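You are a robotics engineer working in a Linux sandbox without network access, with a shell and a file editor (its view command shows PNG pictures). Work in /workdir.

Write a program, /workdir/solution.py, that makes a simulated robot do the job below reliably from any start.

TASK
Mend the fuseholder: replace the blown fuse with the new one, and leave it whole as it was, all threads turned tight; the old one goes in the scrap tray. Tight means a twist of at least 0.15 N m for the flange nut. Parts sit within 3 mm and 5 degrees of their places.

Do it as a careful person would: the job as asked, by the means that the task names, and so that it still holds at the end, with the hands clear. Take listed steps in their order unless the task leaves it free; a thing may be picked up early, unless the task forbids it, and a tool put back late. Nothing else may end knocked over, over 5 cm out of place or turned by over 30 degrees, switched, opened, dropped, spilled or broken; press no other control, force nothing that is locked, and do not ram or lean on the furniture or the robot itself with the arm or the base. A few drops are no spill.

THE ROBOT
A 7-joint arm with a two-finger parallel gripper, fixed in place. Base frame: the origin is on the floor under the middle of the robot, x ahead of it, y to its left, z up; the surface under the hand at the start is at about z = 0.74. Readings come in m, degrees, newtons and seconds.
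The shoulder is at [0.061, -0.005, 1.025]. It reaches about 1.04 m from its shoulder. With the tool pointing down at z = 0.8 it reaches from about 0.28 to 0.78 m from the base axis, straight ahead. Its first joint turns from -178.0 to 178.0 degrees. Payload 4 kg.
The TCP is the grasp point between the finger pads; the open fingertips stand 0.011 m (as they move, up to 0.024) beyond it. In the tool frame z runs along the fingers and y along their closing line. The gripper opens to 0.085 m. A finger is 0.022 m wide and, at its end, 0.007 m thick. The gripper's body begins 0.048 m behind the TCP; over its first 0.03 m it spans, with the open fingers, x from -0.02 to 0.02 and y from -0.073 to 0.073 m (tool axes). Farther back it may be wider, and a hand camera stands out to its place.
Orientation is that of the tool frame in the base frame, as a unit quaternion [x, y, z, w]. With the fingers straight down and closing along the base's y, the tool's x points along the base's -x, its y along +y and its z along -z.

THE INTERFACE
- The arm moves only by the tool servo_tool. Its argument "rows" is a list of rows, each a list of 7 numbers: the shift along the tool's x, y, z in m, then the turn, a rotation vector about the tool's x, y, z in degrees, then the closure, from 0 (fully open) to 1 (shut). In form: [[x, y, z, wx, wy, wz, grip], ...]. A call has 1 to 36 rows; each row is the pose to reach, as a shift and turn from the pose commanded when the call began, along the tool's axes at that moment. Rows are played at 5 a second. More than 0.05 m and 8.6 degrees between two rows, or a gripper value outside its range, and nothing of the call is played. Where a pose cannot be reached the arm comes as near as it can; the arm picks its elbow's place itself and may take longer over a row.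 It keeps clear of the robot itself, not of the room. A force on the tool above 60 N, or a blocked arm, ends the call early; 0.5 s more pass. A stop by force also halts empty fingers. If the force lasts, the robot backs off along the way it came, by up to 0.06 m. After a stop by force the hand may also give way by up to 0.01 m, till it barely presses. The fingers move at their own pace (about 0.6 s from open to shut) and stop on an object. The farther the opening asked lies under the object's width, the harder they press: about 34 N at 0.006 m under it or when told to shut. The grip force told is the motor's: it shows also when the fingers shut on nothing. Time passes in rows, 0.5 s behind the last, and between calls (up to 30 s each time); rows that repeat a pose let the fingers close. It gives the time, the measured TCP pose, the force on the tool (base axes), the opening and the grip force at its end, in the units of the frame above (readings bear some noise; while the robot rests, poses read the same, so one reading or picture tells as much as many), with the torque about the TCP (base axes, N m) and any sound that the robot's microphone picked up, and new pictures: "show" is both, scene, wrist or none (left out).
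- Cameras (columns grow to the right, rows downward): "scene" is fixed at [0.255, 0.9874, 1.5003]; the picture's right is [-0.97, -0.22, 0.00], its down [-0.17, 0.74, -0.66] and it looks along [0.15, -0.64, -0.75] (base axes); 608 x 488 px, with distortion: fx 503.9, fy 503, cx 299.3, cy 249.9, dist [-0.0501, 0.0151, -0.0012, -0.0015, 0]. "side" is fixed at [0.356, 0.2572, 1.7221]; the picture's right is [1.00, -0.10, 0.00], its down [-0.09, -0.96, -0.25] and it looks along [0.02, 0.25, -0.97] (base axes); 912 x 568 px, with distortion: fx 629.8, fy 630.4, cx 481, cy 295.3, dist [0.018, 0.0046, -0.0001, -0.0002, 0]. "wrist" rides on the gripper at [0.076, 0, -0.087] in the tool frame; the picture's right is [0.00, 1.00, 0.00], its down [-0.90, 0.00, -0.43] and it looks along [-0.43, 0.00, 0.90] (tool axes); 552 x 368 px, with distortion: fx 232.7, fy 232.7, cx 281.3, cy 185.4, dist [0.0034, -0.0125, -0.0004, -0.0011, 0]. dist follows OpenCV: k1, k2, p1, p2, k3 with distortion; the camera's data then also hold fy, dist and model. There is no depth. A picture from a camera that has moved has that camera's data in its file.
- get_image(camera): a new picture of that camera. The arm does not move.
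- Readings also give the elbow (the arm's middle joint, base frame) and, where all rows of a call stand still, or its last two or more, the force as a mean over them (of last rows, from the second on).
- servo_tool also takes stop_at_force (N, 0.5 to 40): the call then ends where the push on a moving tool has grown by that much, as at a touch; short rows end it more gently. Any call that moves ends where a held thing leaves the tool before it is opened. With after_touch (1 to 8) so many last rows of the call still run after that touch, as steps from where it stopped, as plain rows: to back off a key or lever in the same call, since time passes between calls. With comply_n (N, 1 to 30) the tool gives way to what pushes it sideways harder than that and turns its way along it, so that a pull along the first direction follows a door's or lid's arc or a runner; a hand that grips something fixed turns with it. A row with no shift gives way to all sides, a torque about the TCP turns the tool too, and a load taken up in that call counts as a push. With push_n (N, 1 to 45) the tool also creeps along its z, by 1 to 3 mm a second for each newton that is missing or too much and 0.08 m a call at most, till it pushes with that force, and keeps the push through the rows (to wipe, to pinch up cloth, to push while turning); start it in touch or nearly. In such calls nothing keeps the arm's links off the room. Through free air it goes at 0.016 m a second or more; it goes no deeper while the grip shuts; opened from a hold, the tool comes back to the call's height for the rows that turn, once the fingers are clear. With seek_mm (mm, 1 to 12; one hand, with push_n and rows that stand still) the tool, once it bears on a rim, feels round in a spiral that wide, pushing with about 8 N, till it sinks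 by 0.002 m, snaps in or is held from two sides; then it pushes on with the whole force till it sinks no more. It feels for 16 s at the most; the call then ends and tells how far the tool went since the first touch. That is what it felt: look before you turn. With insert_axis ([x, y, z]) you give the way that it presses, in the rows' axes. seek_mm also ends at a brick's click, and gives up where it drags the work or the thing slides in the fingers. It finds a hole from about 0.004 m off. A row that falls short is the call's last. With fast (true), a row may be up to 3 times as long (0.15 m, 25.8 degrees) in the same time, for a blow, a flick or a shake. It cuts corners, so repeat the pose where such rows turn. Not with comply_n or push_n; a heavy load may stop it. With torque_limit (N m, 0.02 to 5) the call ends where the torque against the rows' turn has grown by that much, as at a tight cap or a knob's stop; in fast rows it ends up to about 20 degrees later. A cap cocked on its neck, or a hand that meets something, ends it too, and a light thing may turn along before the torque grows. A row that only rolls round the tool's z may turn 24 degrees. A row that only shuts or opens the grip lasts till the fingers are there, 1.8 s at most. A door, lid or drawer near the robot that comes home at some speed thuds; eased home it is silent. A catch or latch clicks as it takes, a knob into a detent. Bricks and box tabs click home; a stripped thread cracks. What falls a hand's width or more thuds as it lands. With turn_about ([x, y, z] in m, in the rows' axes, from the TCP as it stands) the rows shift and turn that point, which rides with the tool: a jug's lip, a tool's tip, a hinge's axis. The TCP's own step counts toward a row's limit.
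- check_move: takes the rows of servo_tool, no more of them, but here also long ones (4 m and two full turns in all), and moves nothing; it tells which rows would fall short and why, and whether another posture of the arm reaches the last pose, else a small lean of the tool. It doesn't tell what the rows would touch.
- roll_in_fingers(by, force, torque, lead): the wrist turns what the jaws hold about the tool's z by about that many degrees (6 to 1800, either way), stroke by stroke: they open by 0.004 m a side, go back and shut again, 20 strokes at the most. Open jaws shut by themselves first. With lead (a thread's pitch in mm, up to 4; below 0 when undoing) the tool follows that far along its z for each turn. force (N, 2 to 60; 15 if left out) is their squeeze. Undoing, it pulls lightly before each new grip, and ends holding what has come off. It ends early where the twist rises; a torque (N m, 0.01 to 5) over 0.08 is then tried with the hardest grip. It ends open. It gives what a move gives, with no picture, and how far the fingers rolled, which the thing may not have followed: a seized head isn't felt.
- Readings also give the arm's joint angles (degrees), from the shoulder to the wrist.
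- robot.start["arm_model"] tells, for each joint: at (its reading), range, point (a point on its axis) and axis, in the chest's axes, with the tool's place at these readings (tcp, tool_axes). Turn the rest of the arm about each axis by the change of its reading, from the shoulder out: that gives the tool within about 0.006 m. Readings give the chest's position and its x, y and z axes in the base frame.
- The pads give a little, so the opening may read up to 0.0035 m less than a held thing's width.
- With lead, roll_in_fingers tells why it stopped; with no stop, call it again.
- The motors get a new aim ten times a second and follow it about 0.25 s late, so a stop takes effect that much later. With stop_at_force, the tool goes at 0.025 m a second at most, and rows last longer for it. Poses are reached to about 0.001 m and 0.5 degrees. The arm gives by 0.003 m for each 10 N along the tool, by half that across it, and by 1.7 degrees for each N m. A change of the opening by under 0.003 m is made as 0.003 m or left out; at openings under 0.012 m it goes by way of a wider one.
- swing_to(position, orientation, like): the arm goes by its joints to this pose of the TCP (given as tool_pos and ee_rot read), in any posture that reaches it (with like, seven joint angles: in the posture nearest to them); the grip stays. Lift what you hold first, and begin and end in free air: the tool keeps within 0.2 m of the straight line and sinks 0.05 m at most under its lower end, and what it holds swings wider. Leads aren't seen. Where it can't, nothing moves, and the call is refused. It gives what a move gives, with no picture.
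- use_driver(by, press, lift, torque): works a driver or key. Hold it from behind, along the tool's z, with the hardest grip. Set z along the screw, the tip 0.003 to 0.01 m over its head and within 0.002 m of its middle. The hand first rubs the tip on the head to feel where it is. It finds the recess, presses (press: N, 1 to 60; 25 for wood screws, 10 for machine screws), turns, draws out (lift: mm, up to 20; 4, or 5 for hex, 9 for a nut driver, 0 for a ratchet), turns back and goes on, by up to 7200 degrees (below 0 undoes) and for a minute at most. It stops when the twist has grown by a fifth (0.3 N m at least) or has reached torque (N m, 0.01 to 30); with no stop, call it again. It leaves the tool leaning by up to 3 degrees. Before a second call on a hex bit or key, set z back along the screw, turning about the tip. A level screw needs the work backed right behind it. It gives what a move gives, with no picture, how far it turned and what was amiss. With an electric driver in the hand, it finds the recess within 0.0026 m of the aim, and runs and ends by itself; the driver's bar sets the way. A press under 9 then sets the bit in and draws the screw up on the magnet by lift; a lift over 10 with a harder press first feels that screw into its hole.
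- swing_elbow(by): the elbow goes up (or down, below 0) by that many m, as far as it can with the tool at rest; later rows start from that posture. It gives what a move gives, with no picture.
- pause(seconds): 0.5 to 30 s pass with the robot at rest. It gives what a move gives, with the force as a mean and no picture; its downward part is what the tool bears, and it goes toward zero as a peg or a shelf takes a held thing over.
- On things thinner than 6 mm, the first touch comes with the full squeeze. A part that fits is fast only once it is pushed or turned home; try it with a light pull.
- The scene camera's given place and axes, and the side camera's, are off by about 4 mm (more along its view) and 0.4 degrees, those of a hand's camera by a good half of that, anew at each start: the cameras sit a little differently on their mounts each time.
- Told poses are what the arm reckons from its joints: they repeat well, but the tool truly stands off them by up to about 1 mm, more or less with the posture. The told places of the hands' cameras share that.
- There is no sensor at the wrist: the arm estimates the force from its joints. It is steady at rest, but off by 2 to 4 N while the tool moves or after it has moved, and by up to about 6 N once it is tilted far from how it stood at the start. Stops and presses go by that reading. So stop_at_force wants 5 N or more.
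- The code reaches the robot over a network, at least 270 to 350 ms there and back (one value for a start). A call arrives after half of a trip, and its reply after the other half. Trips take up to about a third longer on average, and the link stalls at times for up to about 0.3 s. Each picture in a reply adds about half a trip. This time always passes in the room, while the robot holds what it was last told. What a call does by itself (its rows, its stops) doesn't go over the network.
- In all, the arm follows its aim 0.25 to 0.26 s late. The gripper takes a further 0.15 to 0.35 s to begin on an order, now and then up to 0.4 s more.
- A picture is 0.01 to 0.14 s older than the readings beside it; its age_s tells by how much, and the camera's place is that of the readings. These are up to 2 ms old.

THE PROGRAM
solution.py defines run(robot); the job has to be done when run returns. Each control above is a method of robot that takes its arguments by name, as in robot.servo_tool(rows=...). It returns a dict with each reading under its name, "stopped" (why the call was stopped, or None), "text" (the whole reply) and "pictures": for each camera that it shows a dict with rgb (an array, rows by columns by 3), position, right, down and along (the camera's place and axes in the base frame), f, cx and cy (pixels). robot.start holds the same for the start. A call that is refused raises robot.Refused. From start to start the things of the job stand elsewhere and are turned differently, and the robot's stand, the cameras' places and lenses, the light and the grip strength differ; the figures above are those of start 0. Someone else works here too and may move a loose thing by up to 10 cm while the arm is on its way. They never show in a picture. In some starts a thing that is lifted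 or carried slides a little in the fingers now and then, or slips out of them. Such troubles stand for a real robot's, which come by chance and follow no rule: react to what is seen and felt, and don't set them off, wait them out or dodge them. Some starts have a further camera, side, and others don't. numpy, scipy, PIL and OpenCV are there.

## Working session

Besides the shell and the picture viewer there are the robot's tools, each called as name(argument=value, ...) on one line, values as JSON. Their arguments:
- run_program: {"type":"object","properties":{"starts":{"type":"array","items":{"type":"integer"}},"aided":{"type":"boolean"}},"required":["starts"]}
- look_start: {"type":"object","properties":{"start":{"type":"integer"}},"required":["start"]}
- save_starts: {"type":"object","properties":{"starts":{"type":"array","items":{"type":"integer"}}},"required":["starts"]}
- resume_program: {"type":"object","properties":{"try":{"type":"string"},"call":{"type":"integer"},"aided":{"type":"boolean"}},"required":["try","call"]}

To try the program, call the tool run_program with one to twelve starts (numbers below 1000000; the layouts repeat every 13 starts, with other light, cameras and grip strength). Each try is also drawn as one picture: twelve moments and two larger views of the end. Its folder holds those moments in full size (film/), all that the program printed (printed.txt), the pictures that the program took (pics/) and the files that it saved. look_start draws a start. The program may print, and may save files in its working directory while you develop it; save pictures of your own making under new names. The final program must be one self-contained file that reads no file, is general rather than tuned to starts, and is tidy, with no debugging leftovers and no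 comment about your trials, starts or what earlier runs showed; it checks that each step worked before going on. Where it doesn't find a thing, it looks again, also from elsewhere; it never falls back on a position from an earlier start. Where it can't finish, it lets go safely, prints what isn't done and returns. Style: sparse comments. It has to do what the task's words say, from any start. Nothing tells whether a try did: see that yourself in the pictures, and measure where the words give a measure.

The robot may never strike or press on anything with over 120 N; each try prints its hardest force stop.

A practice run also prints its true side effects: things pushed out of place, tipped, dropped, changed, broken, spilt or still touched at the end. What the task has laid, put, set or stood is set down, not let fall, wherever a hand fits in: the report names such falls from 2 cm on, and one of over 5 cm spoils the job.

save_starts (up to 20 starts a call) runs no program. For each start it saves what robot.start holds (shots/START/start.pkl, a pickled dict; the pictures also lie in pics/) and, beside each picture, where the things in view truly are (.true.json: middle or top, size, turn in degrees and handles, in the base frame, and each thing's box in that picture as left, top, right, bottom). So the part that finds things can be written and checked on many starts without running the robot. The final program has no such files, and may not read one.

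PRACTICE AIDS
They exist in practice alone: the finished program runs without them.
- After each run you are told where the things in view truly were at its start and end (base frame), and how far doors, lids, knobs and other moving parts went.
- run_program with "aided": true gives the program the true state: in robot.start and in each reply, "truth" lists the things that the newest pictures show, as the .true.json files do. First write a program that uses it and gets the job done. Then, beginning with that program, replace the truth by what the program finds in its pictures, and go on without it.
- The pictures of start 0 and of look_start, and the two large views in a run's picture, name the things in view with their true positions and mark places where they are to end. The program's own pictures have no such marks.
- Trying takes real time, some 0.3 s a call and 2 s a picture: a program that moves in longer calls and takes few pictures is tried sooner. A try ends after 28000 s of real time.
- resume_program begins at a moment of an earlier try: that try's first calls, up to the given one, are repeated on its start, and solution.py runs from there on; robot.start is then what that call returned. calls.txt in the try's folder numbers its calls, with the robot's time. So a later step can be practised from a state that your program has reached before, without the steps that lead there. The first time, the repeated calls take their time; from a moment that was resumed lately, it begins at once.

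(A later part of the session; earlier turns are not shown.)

```bash
cd /workdir; cat dev/build.py dev/tail.py dev/lg.sh dev/stats.py dev/h.py; ls runs | tail -30
```

```text
import glob,sys,os
s='\n\n'.join(open(f).read() for f in sorted(glob.glob('/workdir/src/[a-z]_*.py')))
open('/workdir/dev/lib.py','w').write(s)
if len(sys.argv)>1:
    open('/workdir/solution.py','w').write(s+''.join('\n\n'+open(f).read() for f in sys.argv[1:] if f!='final'))
    if os.environ.get('RESUME'):
        t=open('/workdir/solution.py').read().replace('RESUME = None','RESUME = %r'%os.path.abspath(os.environ['RESUME'])); open('/workdir/solution.py','w').write(t)
# ---- development logging ----
RESUME = None
import pickle as _pk, traceback as _tb, time as _tm
np.set_printoptions(precision=1, suppress=True, linewidth=200)
_LOG = open('log.txt', 'w')
_S = dict(n=0, job=None, truth=None)
def _log(*a, loud=False):
    j = _S['job']
    line = '%6.1f ' % (j.hand.reply['clock'] if j else 0) + ' '.join(str(x) for x in a)
    _LOG.write(line + '\n'); _LOG.flush()
    if loud: print(line)
def _rel(p):
    j = _S['job']
    if p is None: return None
    return (j.holder.inverse() @ p).vector() if j and j.holder else p.vector()
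def _truth(reply):
    out = []
    for t in reply.get('truth') or []:
        if 'centre' in t and 'leaf' not in t['name'] and 'driver' not in t['name']:
            v = _rel(Pose([*t['centre'][:2], t['foot_top_z'][0]], t['yaw']))
            out.append('%s %s y%.0f t%s' % (t['name'][:7], v[:3], wrap(v[3], 180), t.get('tilt')))
    return ' | '.join(out)
_play = Hand.play
def _lplay(self, steps, pivot=None, **kw):
    try:
        return _play(self, steps, pivot, **kw)
    finally:
        r = self.reply
        skip = ('clock','tool_pos','ee_rot','contact_force','moment','opening','grip_force','joint angles','elbow','chest','joints allow','mean force', 'stopped in row')
        extra = ' | '.join(l for l in r['text'].split('\n') if not l.startswith(skip) and 'pic' not in l)[:200]
        _log('   #%d' % _S['calls'], len(steps), list(kw), 'at', _rel(self.pose), 'err', (self.pose.p - steps[-1][0].p) / MM, 'F', np.array(r['contact_force']), 'Mz', r['moment'][2], 'op %.1f' % self.opening, 'gf', r['grip_force'], 'el %.2f' % r['elbow'][2], (r['stopped'] or '').replace('the force on the tool changed by as much as was asked', 'F').replace('; the commanded pose is now the measured one', '')[:90], extra)
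Hand.play = _lplay
_look = Hand.look
def _llook(self):
    v = _look(self); _S['n'] += 1
    _pk.dump(dict(pic=v.picture, mount=self.mount.copy(), hand=self.pose.vector(), opening=self.opening, held=self.held and self.held.name, hold=self.hold and self.hold.vector(),
                  holder=_S['job'].holder and _S['job'].holder.vector(), truth=self.reply.get('truth')), open('v%03d.pkl' % _S['n'], 'wb'))
    _log('  LOOK', _S['n'], _truth(self.reply))
    if self.held and self.reply.get('truth'):
        b = self.thing()
        t = min((t for t in self.reply['truth'] if 'centre' in t), key=lambda t: np.linalg.norm(np.array(t['centre']) - b.at(w=self.held.size[2] / 2)))
        d = b.local(np.array(t['centre'])) - (0, 0, self.held.size[2] / 2)
        _log('  HOLD', self.held.name, 'true-believed', d, 'tilt', t.get('tilt'), loud=np.abs(d).max() > 2.2 or t.get('tilt', 0) > 2)
    return v
Hand.look = _llook
_let = Hand.let_go
def _llet(self, gap):
    _log('  LETGO', self.held.name, _rel(self.thing()))
    _let(self, gap)
Hand.let_go = _llet
_fit = fit
def fit(sights, start, *a, **kw):
    pose, share = _fit(sights, start, *a, **kw)
    _log('  fit', len(sights), 'from', _rel(start), 'to', _rel(pose), 'share %.2f' % share)
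    return pose, share
def _wrap(name, loud=False):
    f = getattr(Job, name)
    def g(self, *a, **kw):
        _S['job'] = self
        _log('>', name, *[getattr(x, 'name', x) for x in a if not isinstance(x, (Pose, list, View))])
        try:
            r = f(self, *a, **kw)
        except Trouble as e:
            if not getattr(e, 'told', 0): _log('! ', name, type(e).__name__, e, loud=True)
            e.told = 1
            raise
        _log('<', name, _rel(r) if isinstance(r, Pose) else r, loud=loud)
        return r
    setattr(Job, name, g)
for _n in 'survey take_cover_off take_nut_off scrap_old_fuse fit_new_fuse put_nut_on tighten put_cover_on sight probe locate seek grasp set_down insert comes_up check_hold recover'.split():
    if hasattr(Job, _n): _wrap(_n)
_PARTS = {p.name: p for p in [*NUTS.values(), TRAY, COVER, NEW_FUSE, OLD_FUSE]}
class _P(_pk.Pickler):
    def persistent_id(self, o):
        if isinstance(o, Part): return o.name
        if o is _S['robot']: return 'robot'
        if isinstance(o, type) and o.__name__ in ('Pose', 'View', 'Hand'): return 'class ' + o.__name__
class _U(_pk.Unpickler):
    def persistent_load(self, k):
        return _S['robot'] if k == 'robot' else globals()[k[6:]] if k.startswith('class ') else _PARTS[k]
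class _Count:
    def __init__(self, r): self.r, self.start, self.Refused = r, r.start, r.Refused
    def __getattr__(self, k):
        f = getattr(self.r, k)
        def g(**kw):
            out = f(**kw); _S['calls'] += 1; return out
        return g
_S.update(calls=0, done=[], depth=0)
def _step(name):
    f = getattr(Job, name)
    def g(self, *a):
        if (name, a) in _S['done'] and _S.get('skip'): return
        _S['skip'] = False
        sights = [(v.picture, v.clear > .5, m) for v, m in self.sights] if name == 'take_cover_off' else []
        _P(open('state_%03d_%s.pkl' % (_S['calls'], name), 'wb')).dump((dict(self.__dict__, sights=sights), _S['done'], _S['calls'], _S['n'], list(self.robot.start['pictures'])))
        f(self, *a); _S['done'].append((name, a))
    g.__name__ = name
    setattr(Job, name, g)
for _n in 'survey take_cover_off take_nut_off scrap_old_fuse fit_new_fuse put_nut_on tighten put_cover_on'.split(): _step(_n)
_init = Job.__init__
def _rinit(self, robot):
    _S['job'] = None
    if not RESUME: return _init(self, robot)
    d, _S['done'], _S['calls'], _S['n'], cams = _U(open(RESUME, 'rb')).load()
    self.__dict__.update(d); _S['skip'] = True; _S['job'] = self
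    robot.start = dict(robot.start, pictures={c: None for c in cams})
    sights, self.sights = self.sights, []
    for pic, clear, m in sights:
        v = View(pic, self.hand.mount); v.clear = np.float32(clear); self.sights.append((v, m))
Job.__init__ = _rinit
_run = run
def run(robot):
    t0 = _tm.process_time()
    try:
        _S['robot'] = _Count(robot)
        _run(_S['robot'])
    except Exception:
        print(_tb.format_exc()); _LOG.write(_tb.format_exc())
    j = _S['job']
    _log('END holder', j.holder.vector(), 'mount', j.hand.mount, 'cpu %.0f' % (_tm.process_time() - t0), loud=True)
#!/bin/bash
# lg.sh run from-pattern lines [nth]
awk -v p="$2" -v n="${4:-1}" '$0~p{c++} c>=n' /workdir/runs/$1/log.txt | head -${3:-40} | sed -e 's/the force on the tool changed.*/F/; s/stop_at_force/f/; s/| scrap t[^|]*//; s/  */ /g; s/\[ /[/g' | cut -c1-${W:-190}
import sys,re,glob,numpy as np
for d in sys.argv[1:]:
  for f in sorted(glob.glob(f'/workdir/runs/{d}*/log.txt')):
    L=open(f).read().split('\n'); o=f.split('/')[-2]
    el=[float(m[1]) for l in L if (m:=re.search(r' el ([\d.]+)',l))]
    o+=' el %.2f-%.2f'%(min(el),max(el))
    gf=[float(m[1]) for l in L if (m:=re.search(r'op (?:9\.\d|10\.\d) gf ([\d.]+)',l))]; o+=' gf %.0f'%np.median(gf) if gf else ''
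    o+=' letgo w:'+' '.join('%.1f'%float(re.search(r'\[(.*)\]',l)[1].split()[2]) for l in L if 'LETGO' in l)
    o+=' pulls %d'%sum('> comes_up' in l for l in L)
    for i,l in enumerate(L):
        if '> probe' in l and '31.0' in l:
            P=[re.search(r'Mz (\S+) op (\S+)',x) for x in L[i-6:i-2]]
            if all(P): o+=' | '+' '.join('%s/%s'%(p[1],p[2]) for p in P)
    o+=' holds %d'%sum('> check_hold' in l for l in L)
    print(o)
import sys,pickle,glob,json,os
sys.path.insert(0,'/workdir/dev')
from lib import *
np.set_printoptions(precision=2,suppress=True,linewidth=200)
def load(f,mount=None):
    d=pickle.load(open(f,'rb')); st=int(f.split('_start')[1].split('/')[0]); d['pic']['position']=d['pic']['position']-np.array({0:(.55,-1.2,0),5:(.7,-1.1,0),12:(-1.03,-.2,0)}[st])*MM
    v=View(d['pic'],mount); v.hand=Pose.of(d['pos'],Rot.from_quat(d['quat']).as_matrix()*(-1,1,-1),d['yaw']); v.clear[hand_shadow(v,v.hand,d['opening']*1000)]=0; v.d=d; v.name=os.path.basename(f); return v
def draw(v,model=None,pose=None,sc=2,reach=2):
    im=v.rgb.copy(); im[v.clear<.5]=im[v.clear<.5]*.7+(0,50,0); im=cv2.resize(np.uint8(im),None,fx=sc,fy=sc,interpolation=cv2.INTER_CUBIC)
    if model is not None:
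        l,s,a,n=v.edges(model,pose,reach); q=v.project(pose.p+l@pose.axes.T*MM)
        for p0,p1,aa in zip(q,s,a):
            e=abs((p0-p1)@aa); cv2.circle(im,tuple(np.int32((p0+.5)*sc*16-8)),12,(0,255,0) if e<.5 else (0,200,255) if e<1 else (255,0,255),-1,cv2.LINE_AA,4)
    return im
def mont(ims,cols,out='/tmp/m.png'):
    h=max(i.shape[0] for i in ims);w=max(i.shape[1] for i in ims);W=np.zeros((h*((len(ims)+cols-1)//cols),w*cols,3),np.uint8)
    for k,i in enumerate(ims): W[k//cols*h:k//cols*h+i.shape[0],k%cols*w:k%cols*w+i.shape[1]]=i
    cv2.imwrite(out,W[...,::-1])
MO={0:[-1.26,0.27,0.24,-0.19,0.09,-0.21],5:[2.46,-0.95,1.76,-0.24,-0.19,-0.03],12:[-1.44,-0.61,-2.31,-0.11,-0.4,-0.09]}
005_start0
006_start0
007_start0
008_start0
009_start0
010_start0
011_start0
012_start0
013_start0
014_start0
015_start0
016_start0
016_start12
016_start5
017_start5
018_start5
019_start0
019_start5
020_start1
020_start3
020_start4
020_start6
021_start10
021_start11
021_start12
021_start2
021_start5
021_start7
021_start8
021_start9
```

run_program(starts=[101,102,103,104,105,106,107,108,109,110,111,112], aided=true)

```text
start 101: the program ran to its end; ended at 960 s after 347 calls; force stops 0; side effects: none; picture: runs/022_start101/film.png
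truly, at the start (base frame, m): new fuse middle [0.286, 0.652, 0.747], turned -158.0 degrees; flange nut middle [0.484, 0.555, 0.784], turned -45.0 degrees; flange nut middle [0.527, 0.512, 0.784], turned -45.0 degrees; amber cover middle [0.506, 0.534, 0.783], turned -45.0 degrees; blown fuse middle [0.506, 0.534, 0.781], turned -45.0 degrees; scrap tray top [0.664, 0.33, 0.744], turned -33.0 degrees
truly, at the end (base frame, m): new fuse middle [0.505, 0.533, 0.781], turned 135.0 degrees; flange nut middle [0.484, 0.555, 0.784], turned 1.0 degrees; flange nut middle [0.527, 0.512, 0.784], turned 0.0 degrees; amber cover middle [0.506, 0.534, 0.783], turned -45.0 degrees; blown fuse middle [0.653, 0.329, 0.751], turned -33.0 degrees; scrap tray top [0.664, 0.33, 0.744], turned -33.0 degrees; nut driver middle [0.732, 0.442, 0.807], turned -45.0 degrees; leaflet middle [0.706, 0.754, 0.873], turned -62.0 degrees; scrap tray middle [0.664, 0.33, 0.751], turned -33.0 degrees
 907.6 !  insert Dropped the cover slipped out
Trouble: the cover slipped out
 960.1 END holder [505.7 534.3 755.4 -45.    0.    0. ] mount [ 0.6  1.  -1.7  0.1 -0.   0.2] cpu 7

start 102: the program ran to its end; ended at 901 s after 332 calls; force stops 0; side effects: none; picture: runs/022_start102/film.png
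truly, at the start (base frame, m): new fuse middle [0.393, 0.008, 0.747], turned 77.0 degrees; flange nut middle [0.585, 0.0, 0.784], turned -90.0 degrees; flange nut middle [0.585, -0.061, 0.784], turned -90.0 degrees; amber cover middle [0.585, -0.03, 0.783], turned -90.0 degrees; blown fuse middle [0.585, -0.03, 0.781], turned -90.0 degrees; scrap tray top [0.489, -0.25, 0.744], turned -84.0 degrees; leaflet middle [0.794, 0.098, 0.873], turned -70.0 degrees
truly, at the end (base frame, m): new fuse middle [0.585, -0.03, 0.781], turned 90.0 degrees; flange nut middle [0.585, 0.0, 0.784], turned -52.0 degrees; flange nut middle [0.585, -0.061, 0.784], turned -53.0 degrees; amber cover middle [0.585, -0.03, 0.783], turned -90.0 degrees; blown fuse middle [0.489, -0.243, 0.751], turned -84.0 degrees; scrap tray top [0.489, -0.25, 0.744], turned -84.0 degrees; leaflet middle [0.794, 0.098, 0.873], turned -70.0 degrees; nut driver middle [0.68, -0.255, 0.807], turned -90.0 degrees; scrap tray middle [0.489, -0.25, 0.751], turned -84.0 degrees
 900.8 END holder [584.9 -30.1 755.1 -89.9   0.    0. ] mount [-1.7 -1.   3.6 -0.  -0.3 -0.1] cpu 5

start 103: the program ran to its end; ended at 921 s after 329 calls; force stops 0; side effects: none; picture: runs/022_start103/film.png
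truly, at the start (base frame, m): new fuse middle [0.46, 0.289, 0.747], turned -93.0 degrees; flange nut middle [0.59, 0.449, 0.784], turned -45.0 degrees; flange nut middle [0.633, 0.406, 0.784], turned -45.0 degrees; amber cover middle [0.612, 0.428, 0.783], turned -45.0 degrees; blown fuse middle [0.612, 0.428, 0.781], turned -45.0 degrees; scrap tray top [0.688, 0.163, 0.744], turned -37.0 degrees
truly, at the end (base frame, m): new fuse middle [0.612, 0.428, 0.781], turned -45.0 degrees; flange nut middle [0.59, 0.449, 0.784], turned 4.0 degrees; flange nut middle [0.633, 0.406, 0.784], turned 4.0 degrees; amber cover middle [0.612, 0.428, 0.783], turned -45.0 degrees; blown fuse middle [0.683, 0.168, 0.751], turned -37.0 degrees; scrap tray top [0.689, 0.163, 0.744], turned -37.0 degrees; nut driver middle [0.838, 0.336, 0.807], turned -45.0 degrees; leaflet middle [0.739, 0.674, 0.873], turned -49.0 degrees; scrap tray middle [0.689, 0.163, 0.751], turned -37.0 degrees
 920.4 END holder [611.3 427.7 754.9 -45.    0.    0. ] mount [-0.2  0.9  2.5  0.  -0.1 -0.1] cpu 5

start 104: the program ran to its end; ended at 892 s after 337 calls; force stops 0; side effects: none; picture: runs/022_start104/film.png
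truly, at the start (base frame, m): new fuse middle [0.316, 0.624, 0.747], turned -154.0 degrees; flange nut middle [0.413, 0.485, 0.784], turned -45.0 degrees; flange nut middle [0.456, 0.442, 0.784], turned -45.0 degrees; amber cover middle [0.435, 0.463, 0.783], turned -45.0 degrees; blown fuse middle [0.435, 0.463, 0.781], turned -45.0 degrees; scrap tray top [0.588, 0.244, 0.744], turned -36.0 degrees
truly, at the end (base frame, m): new fuse middle [0.435, 0.464, 0.781], turned 135.0 degrees; flange nut middle [0.413, 0.485, 0.784], turned -1.0 degrees; flange nut middle [0.456, 0.442, 0.784], turned -1.0 degrees; amber cover middle [0.435, 0.463, 0.783], turned -45.0 degrees; blown fuse middle [0.581, 0.248, 0.751], turned -36.0 degrees; scrap tray top [0.588, 0.244, 0.744], turned -36.0 degrees; nut driver middle [0.661, 0.371, 0.807], turned -45.0 degrees; scrap tray middle [0.588, 0.244, 0.751], turned -36.0 degrees; leaflet middle [0.684, 0.691, 0.873], turned -60.0 degrees
 891.6 END holder [435.3 463.6 755.3 -45.1   0.    0. ] mount [ 3.5  0.6 -2.2 -0.1  0.  -0.2] cpu 5

start 105: the program ran to its end; ended at 578 s after 211 calls; force stops 1, the hardest at 60 N; side effects: none; picture: runs/022_start105/film.png
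truly, at the start (base frame, m): new fuse middle [0.329, 0.654, 0.747], turned -35.0 degrees; flange nut middle [0.519, 0.449, 0.784], turned -45.0 degrees; flange nut middle [0.563, 0.406, 0.784], turned -45.0 degrees; amber cover middle [0.541, 0.428, 0.783], turned -45.0 degrees; blown fuse middle [0.541, 0.428, 0.781], turned -45.0 degrees; scrap tray top [0.67, 0.22, 0.744], turned -29.0 degrees; scrap tray middle [0.67, 0.22, 0.751], turned -29.0 degrees
truly, at the end (base frame, m): new fuse middle [0.541, 0.428, 0.781], turned -45.0 degrees; flange nut middle [0.474, 0.503, 0.76], turned -44.0 degrees; flange nut middle [0.575, 0.343, 0.76], turned -15.0 degrees; amber cover middle [0.46, 0.346, 0.758], turned -45.0 degrees; blown fuse middle [0.663, 0.224, 0.751], turned -29.0 degrees; scrap tray top [0.67, 0.22, 0.744], turned -29.0 degrees; leaflet middle [0.681, 0.666, 0.873], turned -53.0 degrees; scrap tray middle [0.67, 0.22, 0.751], turned -29.0 degrees; nut driver middle [0.767, 0.336, 0.807], turned -45.0 degrees
 486.4 !  grasp Trouble the fingers met something beside the left nut
Trouble: the fingers met something beside the left nut
 502.5   HOLD left nut true-believed [-0.5  6.1 -7. ] tilt 0
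 505.6 !  insert Trouble a move ended early (stopped in row 8: the arm was blocked (hand on something outside); the commanded pose is now the measured one)
Trouble: a move ended early (stopped in row 8: the arm was blocked (hand on something outside); the commanded pose is now the measured one)
 508.6 !  set_down Dropped the left nut slipped out
Trouble: the left nut slipped out
 513.0   HOLD left nut true-believed [  1.9  16.9 -43.2] tilt 0
 515.7   HOLD left nut true-believed [  -2.5   17.3 -118.9] tilt 0
 523.0   HOLD left nut true-believed [ -19.9   -0.4 -119.5] tilt 0
 530.6   HOLD left nut true-believed [  -2.7  -16.5 -119.5] tilt 0
 546.3   HOLD left nut true-believed [ 22.9  62.3 -37.5] tilt 0
 549.7   HOLD left nut true-believed [  32.6   52.6 -128.1] tilt 0
 557.5   HOLD left nut true-believed [ 42.2 -18.7  35.4] tilt 3
 562.9   HOLD left nut true-believed [-27.4 -75.8 -43.7] tilt 0
 568.1 !  locate Trouble a move ended early (stopped in row 9: the force on the tool passed its limit at 60 N (the readings are from after the stop); the commanded pose is now the measured one)
Trouble: a move ended early (stopped in row 9: the force on the tool passed its limit at 60 N (the readings are from after the stop); the commanded pose is now the measured one)
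 578.1 !  set_down Trouble the left nut found no rest
Trouble: the left nut found no rest
Not done: put_nut_on
 578.1 END holder [540.1 427.3 755.7 -44.9   0.    0. ] mount [-1.7 -1.7 -0.  -0.  -0.2 -0. ] cpu 23

start 106: the program ran to its end; ended at 925 s after 332 calls; force stops 0; side effects: none; picture: runs/022_start106/film.png
truly, at the start (base frame, m): new fuse middle [0.315, 0.581, 0.747], turned -103.0 degrees; flange nut middle [0.555, 0.485, 0.784], turned -45.0 degrees; flange nut middle [0.598, 0.441, 0.784], turned -45.0 degrees; amber cover middle [0.576, 0.463, 0.783], turned -45.0 degrees; blown fuse middle [0.576, 0.463, 0.781], turned -45.0 degrees; scrap tray top [0.685, 0.251, 0.744], turned -35.0 degrees
truly, at the end (base frame, m): new fuse middle [0.576, 0.463, 0.781], turned -46.0 degrees; flange nut middle [0.555, 0.485, 0.784], turned -2.0 degrees; flange nut middle [0.598, 0.441, 0.784], turned -4.0 degrees; amber cover middle [0.576, 0.463, 0.783], turned -45.0 degrees; blown fuse middle [0.678, 0.256, 0.751], turned -36.0 degrees; scrap tray top [0.685, 0.251, 0.744], turned -35.0 degrees; nut driver middle [0.803, 0.371, 0.807], turned -45.0 degrees; scrap tray middle [0.685, 0.251, 0.751], turned -35.0 degrees; leaflet middle [0.795, 0.643, 0.873], turned -33.0 degrees
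 924.6 END holder [575.9 462.6 755.  -45.3   0.    0. ] mount [-0.7 -1.   1.   0.1 -0.2 -0.3] cpu 6

start 107: the program ran to its end; ended at 923 s after 348 calls; force stops 0; side effects: none; picture: runs/022_start107/film.png
truly, at the start (base frame, m): new fuse middle [0.295, 0.297, 0.747], turned 86.0 degrees; flange nut middle [0.519, 0.379, 0.784], turned -45.0 degrees; flange nut middle [0.563, 0.335, 0.784], turned -45.0 degrees; amber cover middle [0.541, 0.357, 0.783], turned -45.0 degrees; blown fuse middle [0.541, 0.357, 0.781], turned -45.0 degrees; scrap tray top [0.685, 0.186, 0.744], turned -43.0 degrees; nut driver middle [0.767, 0.265, 0.807], turned -45.0 degrees; scrap tray middle [0.685, 0.186, 0.751], turned -43.0 degrees
truly, at the end (base frame, m): new fuse middle [0.541, 0.356, 0.781], turned 135.0 degrees; flange nut middle [0.519, 0.379, 0.784], turned -6.0 degrees; flange nut middle [0.563, 0.335, 0.784], turned -8.0 degrees; amber cover middle [0.541, 0.357, 0.783], turned -45.0 degrees; blown fuse middle [0.674, 0.186, 0.751], turned -28.0 degrees; scrap tray top [0.685, 0.186, 0.744], turned -43.0 degrees; nut driver middle [0.767, 0.265, 0.807], turned -45.0 degrees; scrap tray middle [0.685, 0.186, 0.751], turned -43.0 degrees; leaflet middle [0.815, 0.518, 0.873], turned -52.0 degrees
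 678.2 !  grasp Trouble the right nut was not gripped squarely
Trouble: the right nut was not gripped squarely
 923.3 END holder [540.7 356.7 754.7 -45.1   0.    0. ] mount [ 0.1 -0.9 -5.  -0.  -0.1  0. ] cpu 7

start 108: the program ran to its end; ended at 537 s after 188 calls; force stops 0; side effects: none; picture: runs/022_start108/film.png
truly, at the start (base frame, m): new fuse middle [0.29, 0.69, 0.747], turned -165.0 degrees; flange nut middle [0.519, 0.52, 0.784], turned -45.0 degrees; flange nut middle [0.563, 0.477, 0.784], turned -45.0 degrees; amber cover middle [0.541, 0.499, 0.783], turned -45.0 degrees; blown fuse middle [0.541, 0.499, 0.781], turned -45.0 degrees; scrap tray top [0.592, 0.3, 0.744], turned -11.0 degrees; scrap tray middle [0.592, 0.3, 0.751], turned -11.0 degrees
truly, at the end (base frame, m): new fuse middle [0.541, 0.499, 0.781], turned 135.0 degrees; flange nut middle [0.501, 0.576, 0.76], turned -19.0 degrees; flange nut middle [0.575, 0.413, 0.76], turned -16.0 degrees; amber cover middle [0.459, 0.418, 0.758], turned -45.0 degrees; blown fuse middle [0.584, 0.302, 0.751], turned -11.0 degrees; scrap tray top [0.592, 0.301, 0.744], turned -10.0 degrees; leaflet middle [0.799, 0.651, 0.873], turned -38.0 degrees; scrap tray middle [0.592, 0.301, 0.751], turned -10.0 degrees; nut driver middle [0.767, 0.407, 0.807], turned -45.0 degrees
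 506.1 !  grasp Trouble the fingers met something beside the left nut
Trouble: the fingers met something beside the left nut
 519.8 !  grasp Trouble the fingers met something beside the left nut
Trouble: the fingers met something beside the left nut
 533.8 !  grasp Trouble the fingers met something beside the left nut
Trouble: the fingers met something beside the left nut
Not done: put_nut_on
 536.9 END holder [540.9 497.9 754.8 -45.2   0.    0. ] mount [-1.4  0.9  0.1  0.1 -0.1 -0.3] cpu 5

start 109: the program ran to its end; ended at 927 s after 340 calls; force stops 0; side effects: none; picture: runs/022_start109/film.png
truly, at the start (base frame, m): new fuse middle [0.55, 0.341, 0.747], turned 136.0 degrees; flange nut middle [0.585, 0.1, 0.784], turned -90.0 degrees; flange nut middle [0.585, 0.039, 0.784], turned -90.0 degrees; amber cover middle [0.585, 0.07, 0.783], turned -90.0 degrees; blown fuse middle [0.585, 0.07, 0.781], turned -90.0 degrees; scrap tray top [0.458, -0.119, 0.744], turned -65.0 degrees
truly, at the end (base frame, m): new fuse middle [0.585, 0.07, 0.781], turned 90.0 degrees; flange nut middle [0.585, 0.1, 0.784], turned -48.0 degrees; flange nut middle [0.585, 0.04, 0.784], turned -50.0 degrees; amber cover middle [0.585, 0.07, 0.783], turned -90.0 degrees; blown fuse middle [0.455, -0.113, 0.751], turned -65.0 degrees; scrap tray top [0.458, -0.119, 0.744], turned -65.0 degrees; nut driver middle [0.68, -0.155, 0.807], turned -90.0 degrees; scrap tray middle [0.458, -0.119, 0.751], turned -65.0 degrees; leaflet middle [0.937, -0.015, 0.873], turned -101.0 degrees
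 926.8 END holder [585.   70.9 755.2 -90.    0.    0. ] mount [-0.9 -0.9 -0.2  0.1  0.1 -0.1] cpu 6

start 110: the program ran to its end; ended at 924 s after 332 calls; force stops 0; side effects: none; picture: runs/022_start110/film.png
truly, at the start (base frame, m): new fuse middle [0.375, -0.208, 0.747], turned -63.0 degrees; flange nut middle [0.585, -0.1, 0.784], turned -90.0 degrees; flange nut middle [0.585, -0.161, 0.784], turned -90.0 degrees; amber cover middle [0.585, -0.13, 0.783], turned -90.0 degrees; blown fuse middle [0.585, -0.13, 0.781], turned -90.0 degrees; scrap tray top [0.453, -0.367, 0.744], turned -105.0 degrees; scrap tray middle [0.453, -0.367, 0.751], turned -105.0 degrees
truly, at the end (base frame, m): new fuse middle [0.584, -0.13, 0.781], turned -90.0 degrees; flange nut middle [0.585, -0.1, 0.784], turned -47.0 degrees; flange nut middle [0.585, -0.161, 0.784], turned -47.0 degrees; amber cover middle [0.585, -0.13, 0.783], turned -90.0 degrees; blown fuse middle [0.456, -0.36, 0.751], turned -105.0 degrees; scrap tray top [0.454, -0.367, 0.744], turned -105.0 degrees; leaflet middle [0.755, -0.067, 0.873], turned -88.0 degrees; nut driver middle [0.68, -0.355, 0.807], turned -90.0 degrees; scrap tray middle [0.454, -0.367, 0.751], turned -105.0 degrees
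 923.5 END holder [ 584.9 -129.9  754.8  -90.1    0.     0. ] mount [ 0.3 -1.6 -0.5 -0.1  0.2 -0. ] cpu 6

start 111: the program ran to its end; ended at 902 s after 332 calls; force stops 0; side effects: none; picture: runs/022_start111/film.png
truly, at the start (base frame, m): new fuse middle [0.421, 0.626, 0.747], turned 4.0 degrees; flange nut middle [0.449, 0.449, 0.784], turned -45.0 degrees; flange nut middle [0.492, 0.406, 0.784], turned -45.0 degrees; amber cover middle [0.47, 0.428, 0.783], turned -45.0 degrees; blown fuse middle [0.47, 0.428, 0.781], turned -45.0 degrees; scrap tray top [0.607, 0.2, 0.744], turned -40.0 degrees; scrap tray middle [0.607, 0.2, 0.751], turned -40.0 degrees; nut driver middle [0.697, 0.336, 0.807], turned -45.0 degrees
truly, at the end (base frame, m): new fuse middle [0.47, 0.428, 0.781], turned -45.0 degrees; flange nut middle [0.449, 0.449, 0.784], turned 4.0 degrees; flange nut middle [0.492, 0.406, 0.784], turned 4.0 degrees; amber cover middle [0.47, 0.428, 0.783], turned -45.0 degrees; blown fuse middle [0.601, 0.205, 0.751], turned -40.0 degrees; scrap tray top [0.607, 0.2, 0.744], turned -40.0 degrees; nut driver middle [0.697, 0.336, 0.807], turned -45.0 degrees; scrap tray middle [0.607, 0.2, 0.751], turned -40.0 degrees; leaflet middle [0.759, 0.536, 0.873], turned -32.0 degrees
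 901.8 END holder [471.1 426.5 755.  -45.2   0.    0. ] mount [ 0.5  0.3  2.9  0.1 -0.2  0. ] cpu 6

start 112: the program ran to its end; ended at 923 s after 331 calls; force stops 0; side effects: none; picture: runs/022_start112/film.png
truly, at the start (base frame, m): new fuse middle [0.371, 0.348, 0.747], turned -23.0 degrees; flange nut middle [0.585, 0.1, 0.784], turned -90.0 degrees; flange nut middle [0.585, 0.039, 0.784], turned -90.0 degrees; amber cover middle [0.585, 0.07, 0.783], turned -90.0 degrees; blown fuse middle [0.585, 0.07, 0.781], turned -90.0 degrees; scrap tray top [0.558, -0.17, 0.744], turned -99.0 degrees; nut driver middle [0.68, -0.155, 0.807], turned -90.0 degrees; scrap tray middle [0.558, -0.17, 0.751], turned -99.0 degrees
truly, at the end (base frame, m): new fuse middle [0.585, 0.07, 0.781], turned -91.0 degrees; flange nut middle [0.585, 0.1, 0.784], turned -48.0 degrees; flange nut middle [0.585, 0.039, 0.784], turned -48.0 degrees; amber cover middle [0.585, 0.07, 0.783], turned -90.0 degrees; blown fuse middle [0.55, -0.169, 0.751], turned -115.0 degrees; scrap tray top [0.557, -0.169, 0.744], turned -100.0 degrees; leaflet middle [0.792, 0.185, 0.873], turned -71.0 degrees; nut driver middle [0.68, -0.155, 0.807], turned -90.0 degrees; scrap tray middle [0.557, -0.169, 0.751], turned -100.0 degrees
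 922.8 END holder [584.7  69.8 754.5 -90.4   0.    0. ] mount [-4.8 -1.1 -1.   0.1  0.1 -0.4] cpu 5
```

```bash
cd /workdir && W=230 dev/lg.sh 022_start108 "> put_nut_on" 45; echo; W=230 dev/lg.sh 022_start105 "> put_nut_on" 60
```

```text
 492.8 > put_nut_on -1
 494.3 #161 1 [] at [-0.8 0.4 92.2 -0.1 -0.9 -0.1] err [-0.5 0.3 -0. ] F [0.4 0.3 -1.3] Mz 0.13 op 30.0 gf 0.1 el 1.18 
 494.3 > locate left nut 74.0 5.0
 496.4 #162 6 [] at [-90.6 -35.9 74.9 -0. -0.2 -0.2] err [-0.3 0.5 0.9] F [0. -0.5 -3.2] Mz 0.12 op 30.0 gf 0.0 el 1.20 
 497.4 #163 1 ['show'] at [-90.4 -35.9 73.9 -0. -0.1 -0.2] err [-0.2 0.4 -0.1] F [-0.7 -0.9 -3.3] Mz 0.11 op 30.0 gf 0.0 el 1.20 
 497.4 LOOK 17 new fus [-0.7 0.9 19.2] y0 t0 | flange [-83.5 26.8 0.2] y26 t0 | flange [84.2 -35.7 0.2] y29 t0 | amber c [-1.1 -114.4 -14.8] y0 t0 | blown f [169.3 -107.6 -10.8] y34 t0 
 497.4 fit 1 from [-61.7 -20.2 0. 45.2 0. 0. ] to [-60.4 -17.8 0. 45.2 0. -0. ] share 0.33
 497.4 fit 1 from [-83.5 26.8 0. 45.2 0. 0. ] to [-83.2 26.8 -0. 45.2 -0. 0. ] share 0.88
 499.7 #164 5 [] at [-87.9 26.5 74.2 -0. 0.2 1.9] err [-0. -0.5 0.2] F [1. -0.5 1.4] Mz 0.07 op 30.0 gf 0.1 el 1.13 
 500.7 #165 1 ['show'] at [-88.1 26.2 74. 0.1 0.3 1.9] err [-0.3 -0.6 -0. ] F [0.8 -0.5 1. ] Mz 0.1 op 30.0 gf 0.0 el 1.14 
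 500.7 LOOK 18 new fus [-0.7 0.9 19.2] y0 t0 | flange [-83.5 26.8 0.2] y26 t0 | flange [84.2 -35.7 0.2] y29 t0 | amber c [-1.1 -114.4 -14.8] y0 t0 | blown f [169.3 -107.6 -10.8] y34 t0 
 500.7 fit 1 from [-83.6 26.4 0. 45.2 0. 0. ] to [-83.5 26.3 -0. 45.2 -0. -0. ] share 0.93
 500.7 < locate [-83.5 26.3 0. 0. 0. 0. ]
 500.7 > grasp left nut 29 5.0
 502.0 #166 1 [] at [-88.9 26.8 74.4 0.1 0.3 2.6] err [0. 0.6 0.4] F [0.6 -0.7 -0.7] Mz -0.03 op 30.0 gf 0.1 el 1.14 
 504.6 #167 9 ['f'] at [-88.7 28.8 43.8 -0.3 0.3 1.7] err [1.6 1.9 14.8] F [-0.8 0.6 -0.6] Mz 0.08 op 29.6 gf 0.1 el 1.12 stopped in row 9: F; the commanded pose now lies on the row's line, as far along as the to 
 506.1 #168 4 ['f'] at [-89. 27.8 43.8 -0.1 0.2 1.3] err [0.7 1.4 14.8] F [0.2 0.6 -0.9] Mz 0.11 op 30.0 gf 0.0 el 1.12 stopped in row 3: F; the commanded pose now lies on the row's line, as far along as the to 
 506.1 ! grasp Trouble the fingers met something beside the left nut
 506.1 > recover the fingers met something beside the left nut
 507.5 #169 1 [] at [-88.9 26.6 44.3 -0.1 -0.2 1. ] err [-0.8 -0.9 0.5] F [1.1 -0.1 1.2] Mz 0.15 op 36.4 gf 0.1 el 1.12 
 509.4 #170 4 [] at [-88.8 26.8 73.9 -0. 0.3 2.1] err [-0.6 -0.9 0.1] F [-0.3 -1.2 -0.9] Mz 0.11 op 36.0 gf 0.0 el 1.14 
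 509.4 < recover None
 509.4 > put_nut_on -1
 510.7 #171 1 [] at [-89.1 26.6 73.2 -0. 0.3 2. ] err [-1. -0.8 -0.6] F [-0.5 -1.3 -0.5] Mz 0.06 op 30.0 gf 0.1 el 1.14 
 510.7 > locate left nut 74.0 5.0
 511.7 #172 1 [] at [-88.5 25.5 74. -0. 0.3 2. ] err [-0.6 -0.6 -0. ] F [-0.6 -0.8 -0.6] Mz 0.08 op 30.0 gf 0.1 el 1.14 
 512.8 #173 1 ['show'] at [-88.4 25.4 73.6 -0. 0.3 2. ] err [-0.6 -0.7 -0.4] F [-0.2 -0.8 -0.4] Mz 0.08 op 30.0 gf 0.0 el 1.14 
 512.8 LOOK 19 new fus [-0.7 0.9 19.2] y0 t0 | flange [-83.5 26.8 0.2] y26 t0 | flange [84.2 -35.7 0.2] y29 t0 | amber c [-1.1 -114.4 -14.8] y0 t0 | blown f [169.3 -107.6 -10.8] y34 t0 
 512.8 fit 1 from [-83.5 26.3 0. 45.2 0. 0. ] to [-83.5 26.6 -0. 45.2 -0. 0. ] share 0.92
 512.8 < locate [-83.5 26.6 0. 0. 0. 0. ]
 512.8 > grasp left nut 29 5.0
 514.1 #174 1 [] at [-88.4 26.7 73.4 -0. 0.3 2. ] err [0.2 -0. -0.2] F [-0.9 -2. -0.6] Mz 0.05 op 30.0 gf 0.0 el 1.14 
 516.7 #175 9 ['f'] at [-88.6 28. 44. -0. 0.3 1.4] err [1. 1. 15.] F [1.9 2. 0.8] Mz 0.08 op 29.6 gf 0.1 el 1.12 stopped in row 9: F; the commanded pose now lies on the row's line, as far along as the to 
 518.3 #176 4 ['f'] at [-88.1 27.6 43. -0.1 0.2 1.7] err [1.1 0.4 14. ] F [2.1 1.6 0.9] Mz 0.05 op 30.0 gf 0.0 el 1.12 stopped in row 3: F; the commanded pose now lies on the row's line, as far along as the to 
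 519.8 #177 3 ['f'] at [-90. 27.1 42.3 -0. 0.2 1. ] err [-0.7 1.4 13.3] F [0.6 2.6 0.1] Mz 0.08 op 30.0 gf 0.1 el 1.12 stopped in row 3: F; the commanded pose now lies on the row's line, as far along as the to 
 519.8 ! grasp Trouble the fingers met something beside the left nut
 519.8 > recover the fingers met something beside the left nut
 521.4 #178 1 [] at [-89.6 27.1 42.3 0.5 0.3 1.1] err [0.3 -0.3 0. ] F [-0.1 2.6 0.3] Mz 0.12 op 36.9 gf 0.2 el 1.12 
 523.1 #179 4 [] at [-89.5 25.9 71.1 0.3 0.3 2.1] err [-0.5 -1.2 -1.2] F [0.9 -0.5 -0.9] Mz 0.05 op 36.0 gf 0.1 el 1.14 
 523.1 < recover None
 523.1 > put_nut_on -1
 524.5 #180 1 [] at [-89.3 26.1 71.9 0.3 0.3 2.2] err [-0.1 -1.2 -0.4] F [0.9 -0.4 -0.3] Mz 0.09 op 30.0 gf 0.0 el 1.14 
 524.5 > locate left nut 74.0 5.0
 525.6 #181 1 [] at [-87.8 25.7 72.8 0.3 0.3 2.2] err [-0.1 -1.2 -1.2] F [0.6 -0.5 -0.6] Mz 0.09 op 30.0 gf 0.1 el 1.14 
 526.7 #182 1 ['show'] at [-87.8 25.7 72.7 0.3 0.3 2.2] err [-0.1 -1.2 -1.3] F [0.3 -0.5 -0.5] Mz 0.1 op 30.0 gf 0.0 el 1.14 

 471.2 > put_nut_on -1
 472.4 #163 1 [] at [0.6 0.5 91.3 0.3 0.4 -0. ] err [-0.4 0.1 0.3] F [-1.4 -1.2 0.7] Mz 0.03 op 30.0 gf 0.0 el 1.22 
 472.4 > locate left nut 74.0 5.0
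 474.4 #164 6 [] at [-90.5 -35.8 74.2 -0.1 0.2 -0.1] err [-0.2 0.5 0.2] F [0.3 0.2 3.4] Mz 0.04 op 30.0 gf 0.0 el 1.25 
 475.5 #165 1 ['show'] at [-90.5 -35.8 74.2 -0.1 0.3 0. ] err [-0.2 0.5 0.2] F [0.1 0.1 3.3] Mz 0.05 op 30.0 gf 0.0 el 1.25 
 475.5 LOOK 18 new fus [0.1 1.1 18.3] y-0 t0 | flange [-99.6 -9.3 -0.7] y33 t0 | flange [84.2 -35.1 -0.7] y30 t0 | amber c [0.6 -114.1 -15.7] y-0 t0 | blown f [230.5 -57.2 -11.7] y16 t0 
 475.5 fit 1 from [-99.8 -10.1 0. 44.9 0. 0. ] to [-99.8 -10.2 0. 44.9 -0. -0. ] share 0.72
 477.3 #166 4 [] at [-105.1 -10.3 73.4 -0. -0.1 0. ] err [-0.3 0.2 -0.6] F [-1. 2.4 2.2] Mz 0.11 op 30.0 gf 0.1 el 1.23 
 478.4 #167 1 ['show'] at [-105.1 -10.3 74.1 -0. -0.1 0.1] err [-0.3 0.2 0.1] F [-1.3 2.3 2.1] Mz 0.11 op 30.0 gf 0.0 el 1.23 
 478.4 LOOK 19 new fus [0.1 1.1 18.3] y-0 t0 | flange [-99.6 -9.3 -0.7] y33 t0 | flange [84.2 -35.1 -0.7] y30 t0 | amber c [0.6 -114.1 -15.7] y-0 t0 | blown f [230.5 -57.2 -11.7] y16 t0 
 478.4 fit 1 from [-100.2 -10.6 0. 44.9 0. 0. ] to [-99.8 -10.6 -0. 44.9 -0. -0. ] share 0.87
 478.4 < locate [-99.8 -10.6 0. 0. 0. 0. ]
 478.4 > grasp left nut 29 5.0
 479.5 #168 1 [] at [-104.8 -11.3 73.9 -0. -0.1 0.1] err [-0.5 -0.5 -0.2] F [-1.6 2.6 1.6] Mz 0.11 op 30.0 gf 0.0 el 1.23 
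 482.0 #169 10 ['f'] at [-103.9 -9.5 45.2 -0. -0.1 0.1] err [1.4 0.1 16.2] F [0.6 2. 2.3] Mz 0.19 op 30.0 gf 1.6 el 1.21 stopped in row 8: F; the commanded pose now lies on the row's line, as far along as the to 
 483.4 #170 4 ['f'] at [-104.3 -9.4 41.3 -0. -0.1 0.1] err [1.2 0.5 12.3] F [1.7 3.5 0.6] Mz 0.14 op 30.5 gf 2.1 el 1.21 stopped in row 3: F; the commanded pose now lies on the row's line, as far along as the to 
 484.9 #171 3 ['f'] at [-104.4 -9.4 39. -0. -0.2 0.1] err [1.1 0.5 10. ] F [2.4 5. 0.9] Mz 0.1 op 30.5 gf 1.7 el 1.21 stopped in row 3: F; the commanded pose now lies on the row's line, as far along as the to 
 486.4 #172 3 ['f'] at [-104.5 -9.6 35.2 -0. 0.3 0. ] err [0.9 0.5 6.2] F [3.5 5.6 0. ] Mz 0.24 op 30.5 gf 1.7 el 1.21 stopped in row 3: F; the commanded pose now lies on the row's line, as far along as the to 
 486.4 ! grasp Trouble the fingers met something beside the left nut
 486.4 > recover the fingers met something beside the left nut
 488.1 #173 1 [] at [-104.5 -9.6 34.7 -0.1 0.3 0. ] err [0. 0. -0.5] F [0.4 1.1 2.9] Mz 0.25 op 35.9 gf 0.1 el 1.21 
 489.7 #174 4 [] at [-104.5 -11.3 68.2 -0.1 -0. -0.4] err [-1.2 -1.2 3. ] F [-1.1 -0.2 0.8] Mz -0.01 op 35.9 gf 0.1 el 1.22 
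 489.7 < recover None
 489.7 > put_nut_on -1
 491.1 #175 1 [] at [-104.6 -11.2 68.3 -0.1 -0. -0.4] err [-1.2 -1.1 3.1] F [-1.1 -0.2 0.6] Mz 0.0 op 30.0 gf 0.1 el 1.22 
 491.1 > locate left nut 74.0 5.0
 492.2 #176 1 [] at [-105.5 -11.9 77.1 -0.1 -0. -0.4] err [-1.4 -0.5 3.1] F [-1.2 -0.1 1.8] Mz 0.07 op 30.0 gf 0.1 el 1.23 
 493.2 #177 1 ['show'] at [-105.7 -11.8 76.7 -0.1 -0. -0.4] err [-1.5 -0.3 2.7] F [-1.3 0.1 1.9] Mz 0.06 op 30.0 gf 0.3 el 1.23 
 493.2 LOOK 20 new fus [0.1 1.1 18.3] y-0 t0 | flange [-99.6 -9.3 -0.7] y33 t0 | flange [84.2 -35.1 -0.7] y30 t0 | amber c [0.6 -114.1 -15.7] y-0 t0 | blown f [230.5 -57.2 -11.7] y16 t0 
 493.2 fit 1 from [-100.3 -10.2 0. 44.9 0. 0. ] to [-100.1 -10.1 -0. 44.9 -0. -0. ] share 0.90
 493.2 < locate [-100.1 -10.1 0. 0. 0. 0. ]
 493.2 > grasp left nut 29 5.0
 494.4 #178 1 [] at [-104.8 -10.6 76.7 -0. 0.1 0.1] err [-0.1 -0.6 0. ] F [-1.3 -0.3 2.3] Mz 0.18 op 30.0 gf 0.1 el 1.23 
 497.4 #179 10 ['f'] at [-103.9 -9.6 31.2 -0. 0.3 0. ] err [1.2 -0.5 2.2] F [0.9 1.5 -1. ] Mz -0.02 op 30.5 gf 1.7 el 1.21 stopped in row 10: F; the commanded pose now lies on the row's line, as far along as the t 
 498.4 #180 1 ['f'] at [-104. -9.6 31.3 0.3 -0.4 0.2] err [1.1 -0.4 2.3] F [2.2 -0.3 1.5] Mz 0.0 op 30.8 gf 2.2 el 1.21 
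 499.9 #181 1 [] at [-103.9 0.4 32. 0.3 -0.4 1.4] err [8.3 6.6 3. ] F [14.2 15.4 -0.2] Mz 0.21 op 10.0 gf 34.9 el 1.21 
 499.9 < grasp None
 501.5 #182 4 [] at [-103.6 0.5 35. 0.3 -0.3 1. ] err [8.6 6.5 -9. ] F [13.5 17.1 -19.1] Mz 0.07 op 10.0 gf 34.8 el 1.21 
 501.5 > check_hold
 502.5 #183 1 ['show'] at [-103.3 0.1 37.7 0.3 -0.2 1.2] err [8.5 6. -6.3] F [17.1 22. -18.1] Mz 0.09 op 10.0 gf 35.4 el 1.21 
 502.5 LOOK 21 new fus [0.1 1.1 18.3] y-0 t0 | flange [-100.3 7. -0.7] y1 t0 | flange [84.2 -35.1 -0.7] y30 t0 | amber c [0.6 -114.1 -15.7] y-0 t0 | blown f [230.5 -57.2 -11.7] y16 t0 
 502.5 HOLD left nut true-believed [-0.5 6.1 -7. ] tilt 0
 502.5 fit 1 from [-99.7 0.8 6. 0.3 0.2 1.2] to [-99.5 0.8 7. 0.3 0.2 1.2] share 0.10
 502.5 < check_hold None
 502.5 > insert 14 2.5
 505.6 #184 8 [] at [-97. -1.4 42.2 28. 6.9 4.2] err [-44.2 44.7 -32.9] F [-1.7 1.6 2.9] Mz -0.64 op 18.4 gf 34.9 el 1.19 stopped in row 8: the arm was blocked (hand on something outside) stops so far: 1
 505.6 ! insert Trouble a move ended early (stopped in row 8: the arm was blocked (hand on something outside); the commanded pose is now the measured one)
 505.6 > recover a move ended early (stopped in row 8: the arm was blocked (hand on something outside); the commanded pose is now the measured one)
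 506.8 #185 2 [] at [-97. -1.4 42.2 28. 6.9 4.2] err [0. 0. -15.] F [4.6 10.4 -20.4] Mz -0.7 op 18.4 gf 34.8 el 1.19 stops so far: 1
 506.8 > set_down
 508.6 #186 8 [] at [-91. -20.8 77.8 13.8 2.9 1.8] err [9.2 12.4 32.1] F [-2.2 -0.2 2. ] Mz 0.03 op 0.0 gf 28.0 el 1.24 stopped in row 4: the held thing left the tool stops so far: 1
 508.6 ! set_down Dropped the left nut slipped out
 508.6 > put_nut_on -1
 510.2 #187 1 [] at [-91.1 -20.7 78.2 14. 2.9 1.9] err [0. 0.1 0.4] F [-2.6 -0.3 1.7] Mz -0.01 op 30.0 gf 0.1 el 1.24 stops so far: 1
 510.2 > locate left nut 74.0 5.0
 512.0 #188 5 [] at [-105. -9.8 73.9 0.1 0. 0. ] err [0.3 0.1 -0.1] F [-2.3 -0.3 1.9] Mz 0.23 op 30.0 gf 0.0 el 1.23 stops so far: 1
 513.0 #189 1 ['show'] at [-105.3 -9.9 74. 0.1 0. 0. ] err [-0. 0.3 0. ] F [-2.2 -0.4 1.9] Mz 0.23 op 30.0 gf 0.0 el 1.23 stops so far: 1
 513.0 LOOK 22 new fus [0.1 1.1 18.3] y-0 t0 | flange [-100.3 7. -0.7] y1 t0 | flange [84.2 -35.1 -0.7] y30 t0 | amber c [0.6 -114.1 -15.7] y-0 t0 | blown f [230.5 -57.2 -11.7] y16 t0 
 513.0 HOLD left nut true-believed [1.9 16.9 -43.2] tilt 0
 513.0 fit 1 from [-100.9 7.7 0. 44.9 0. 0. ] to [-100.7 7. -0. 44.9 0. -0. ] share 0.46
```

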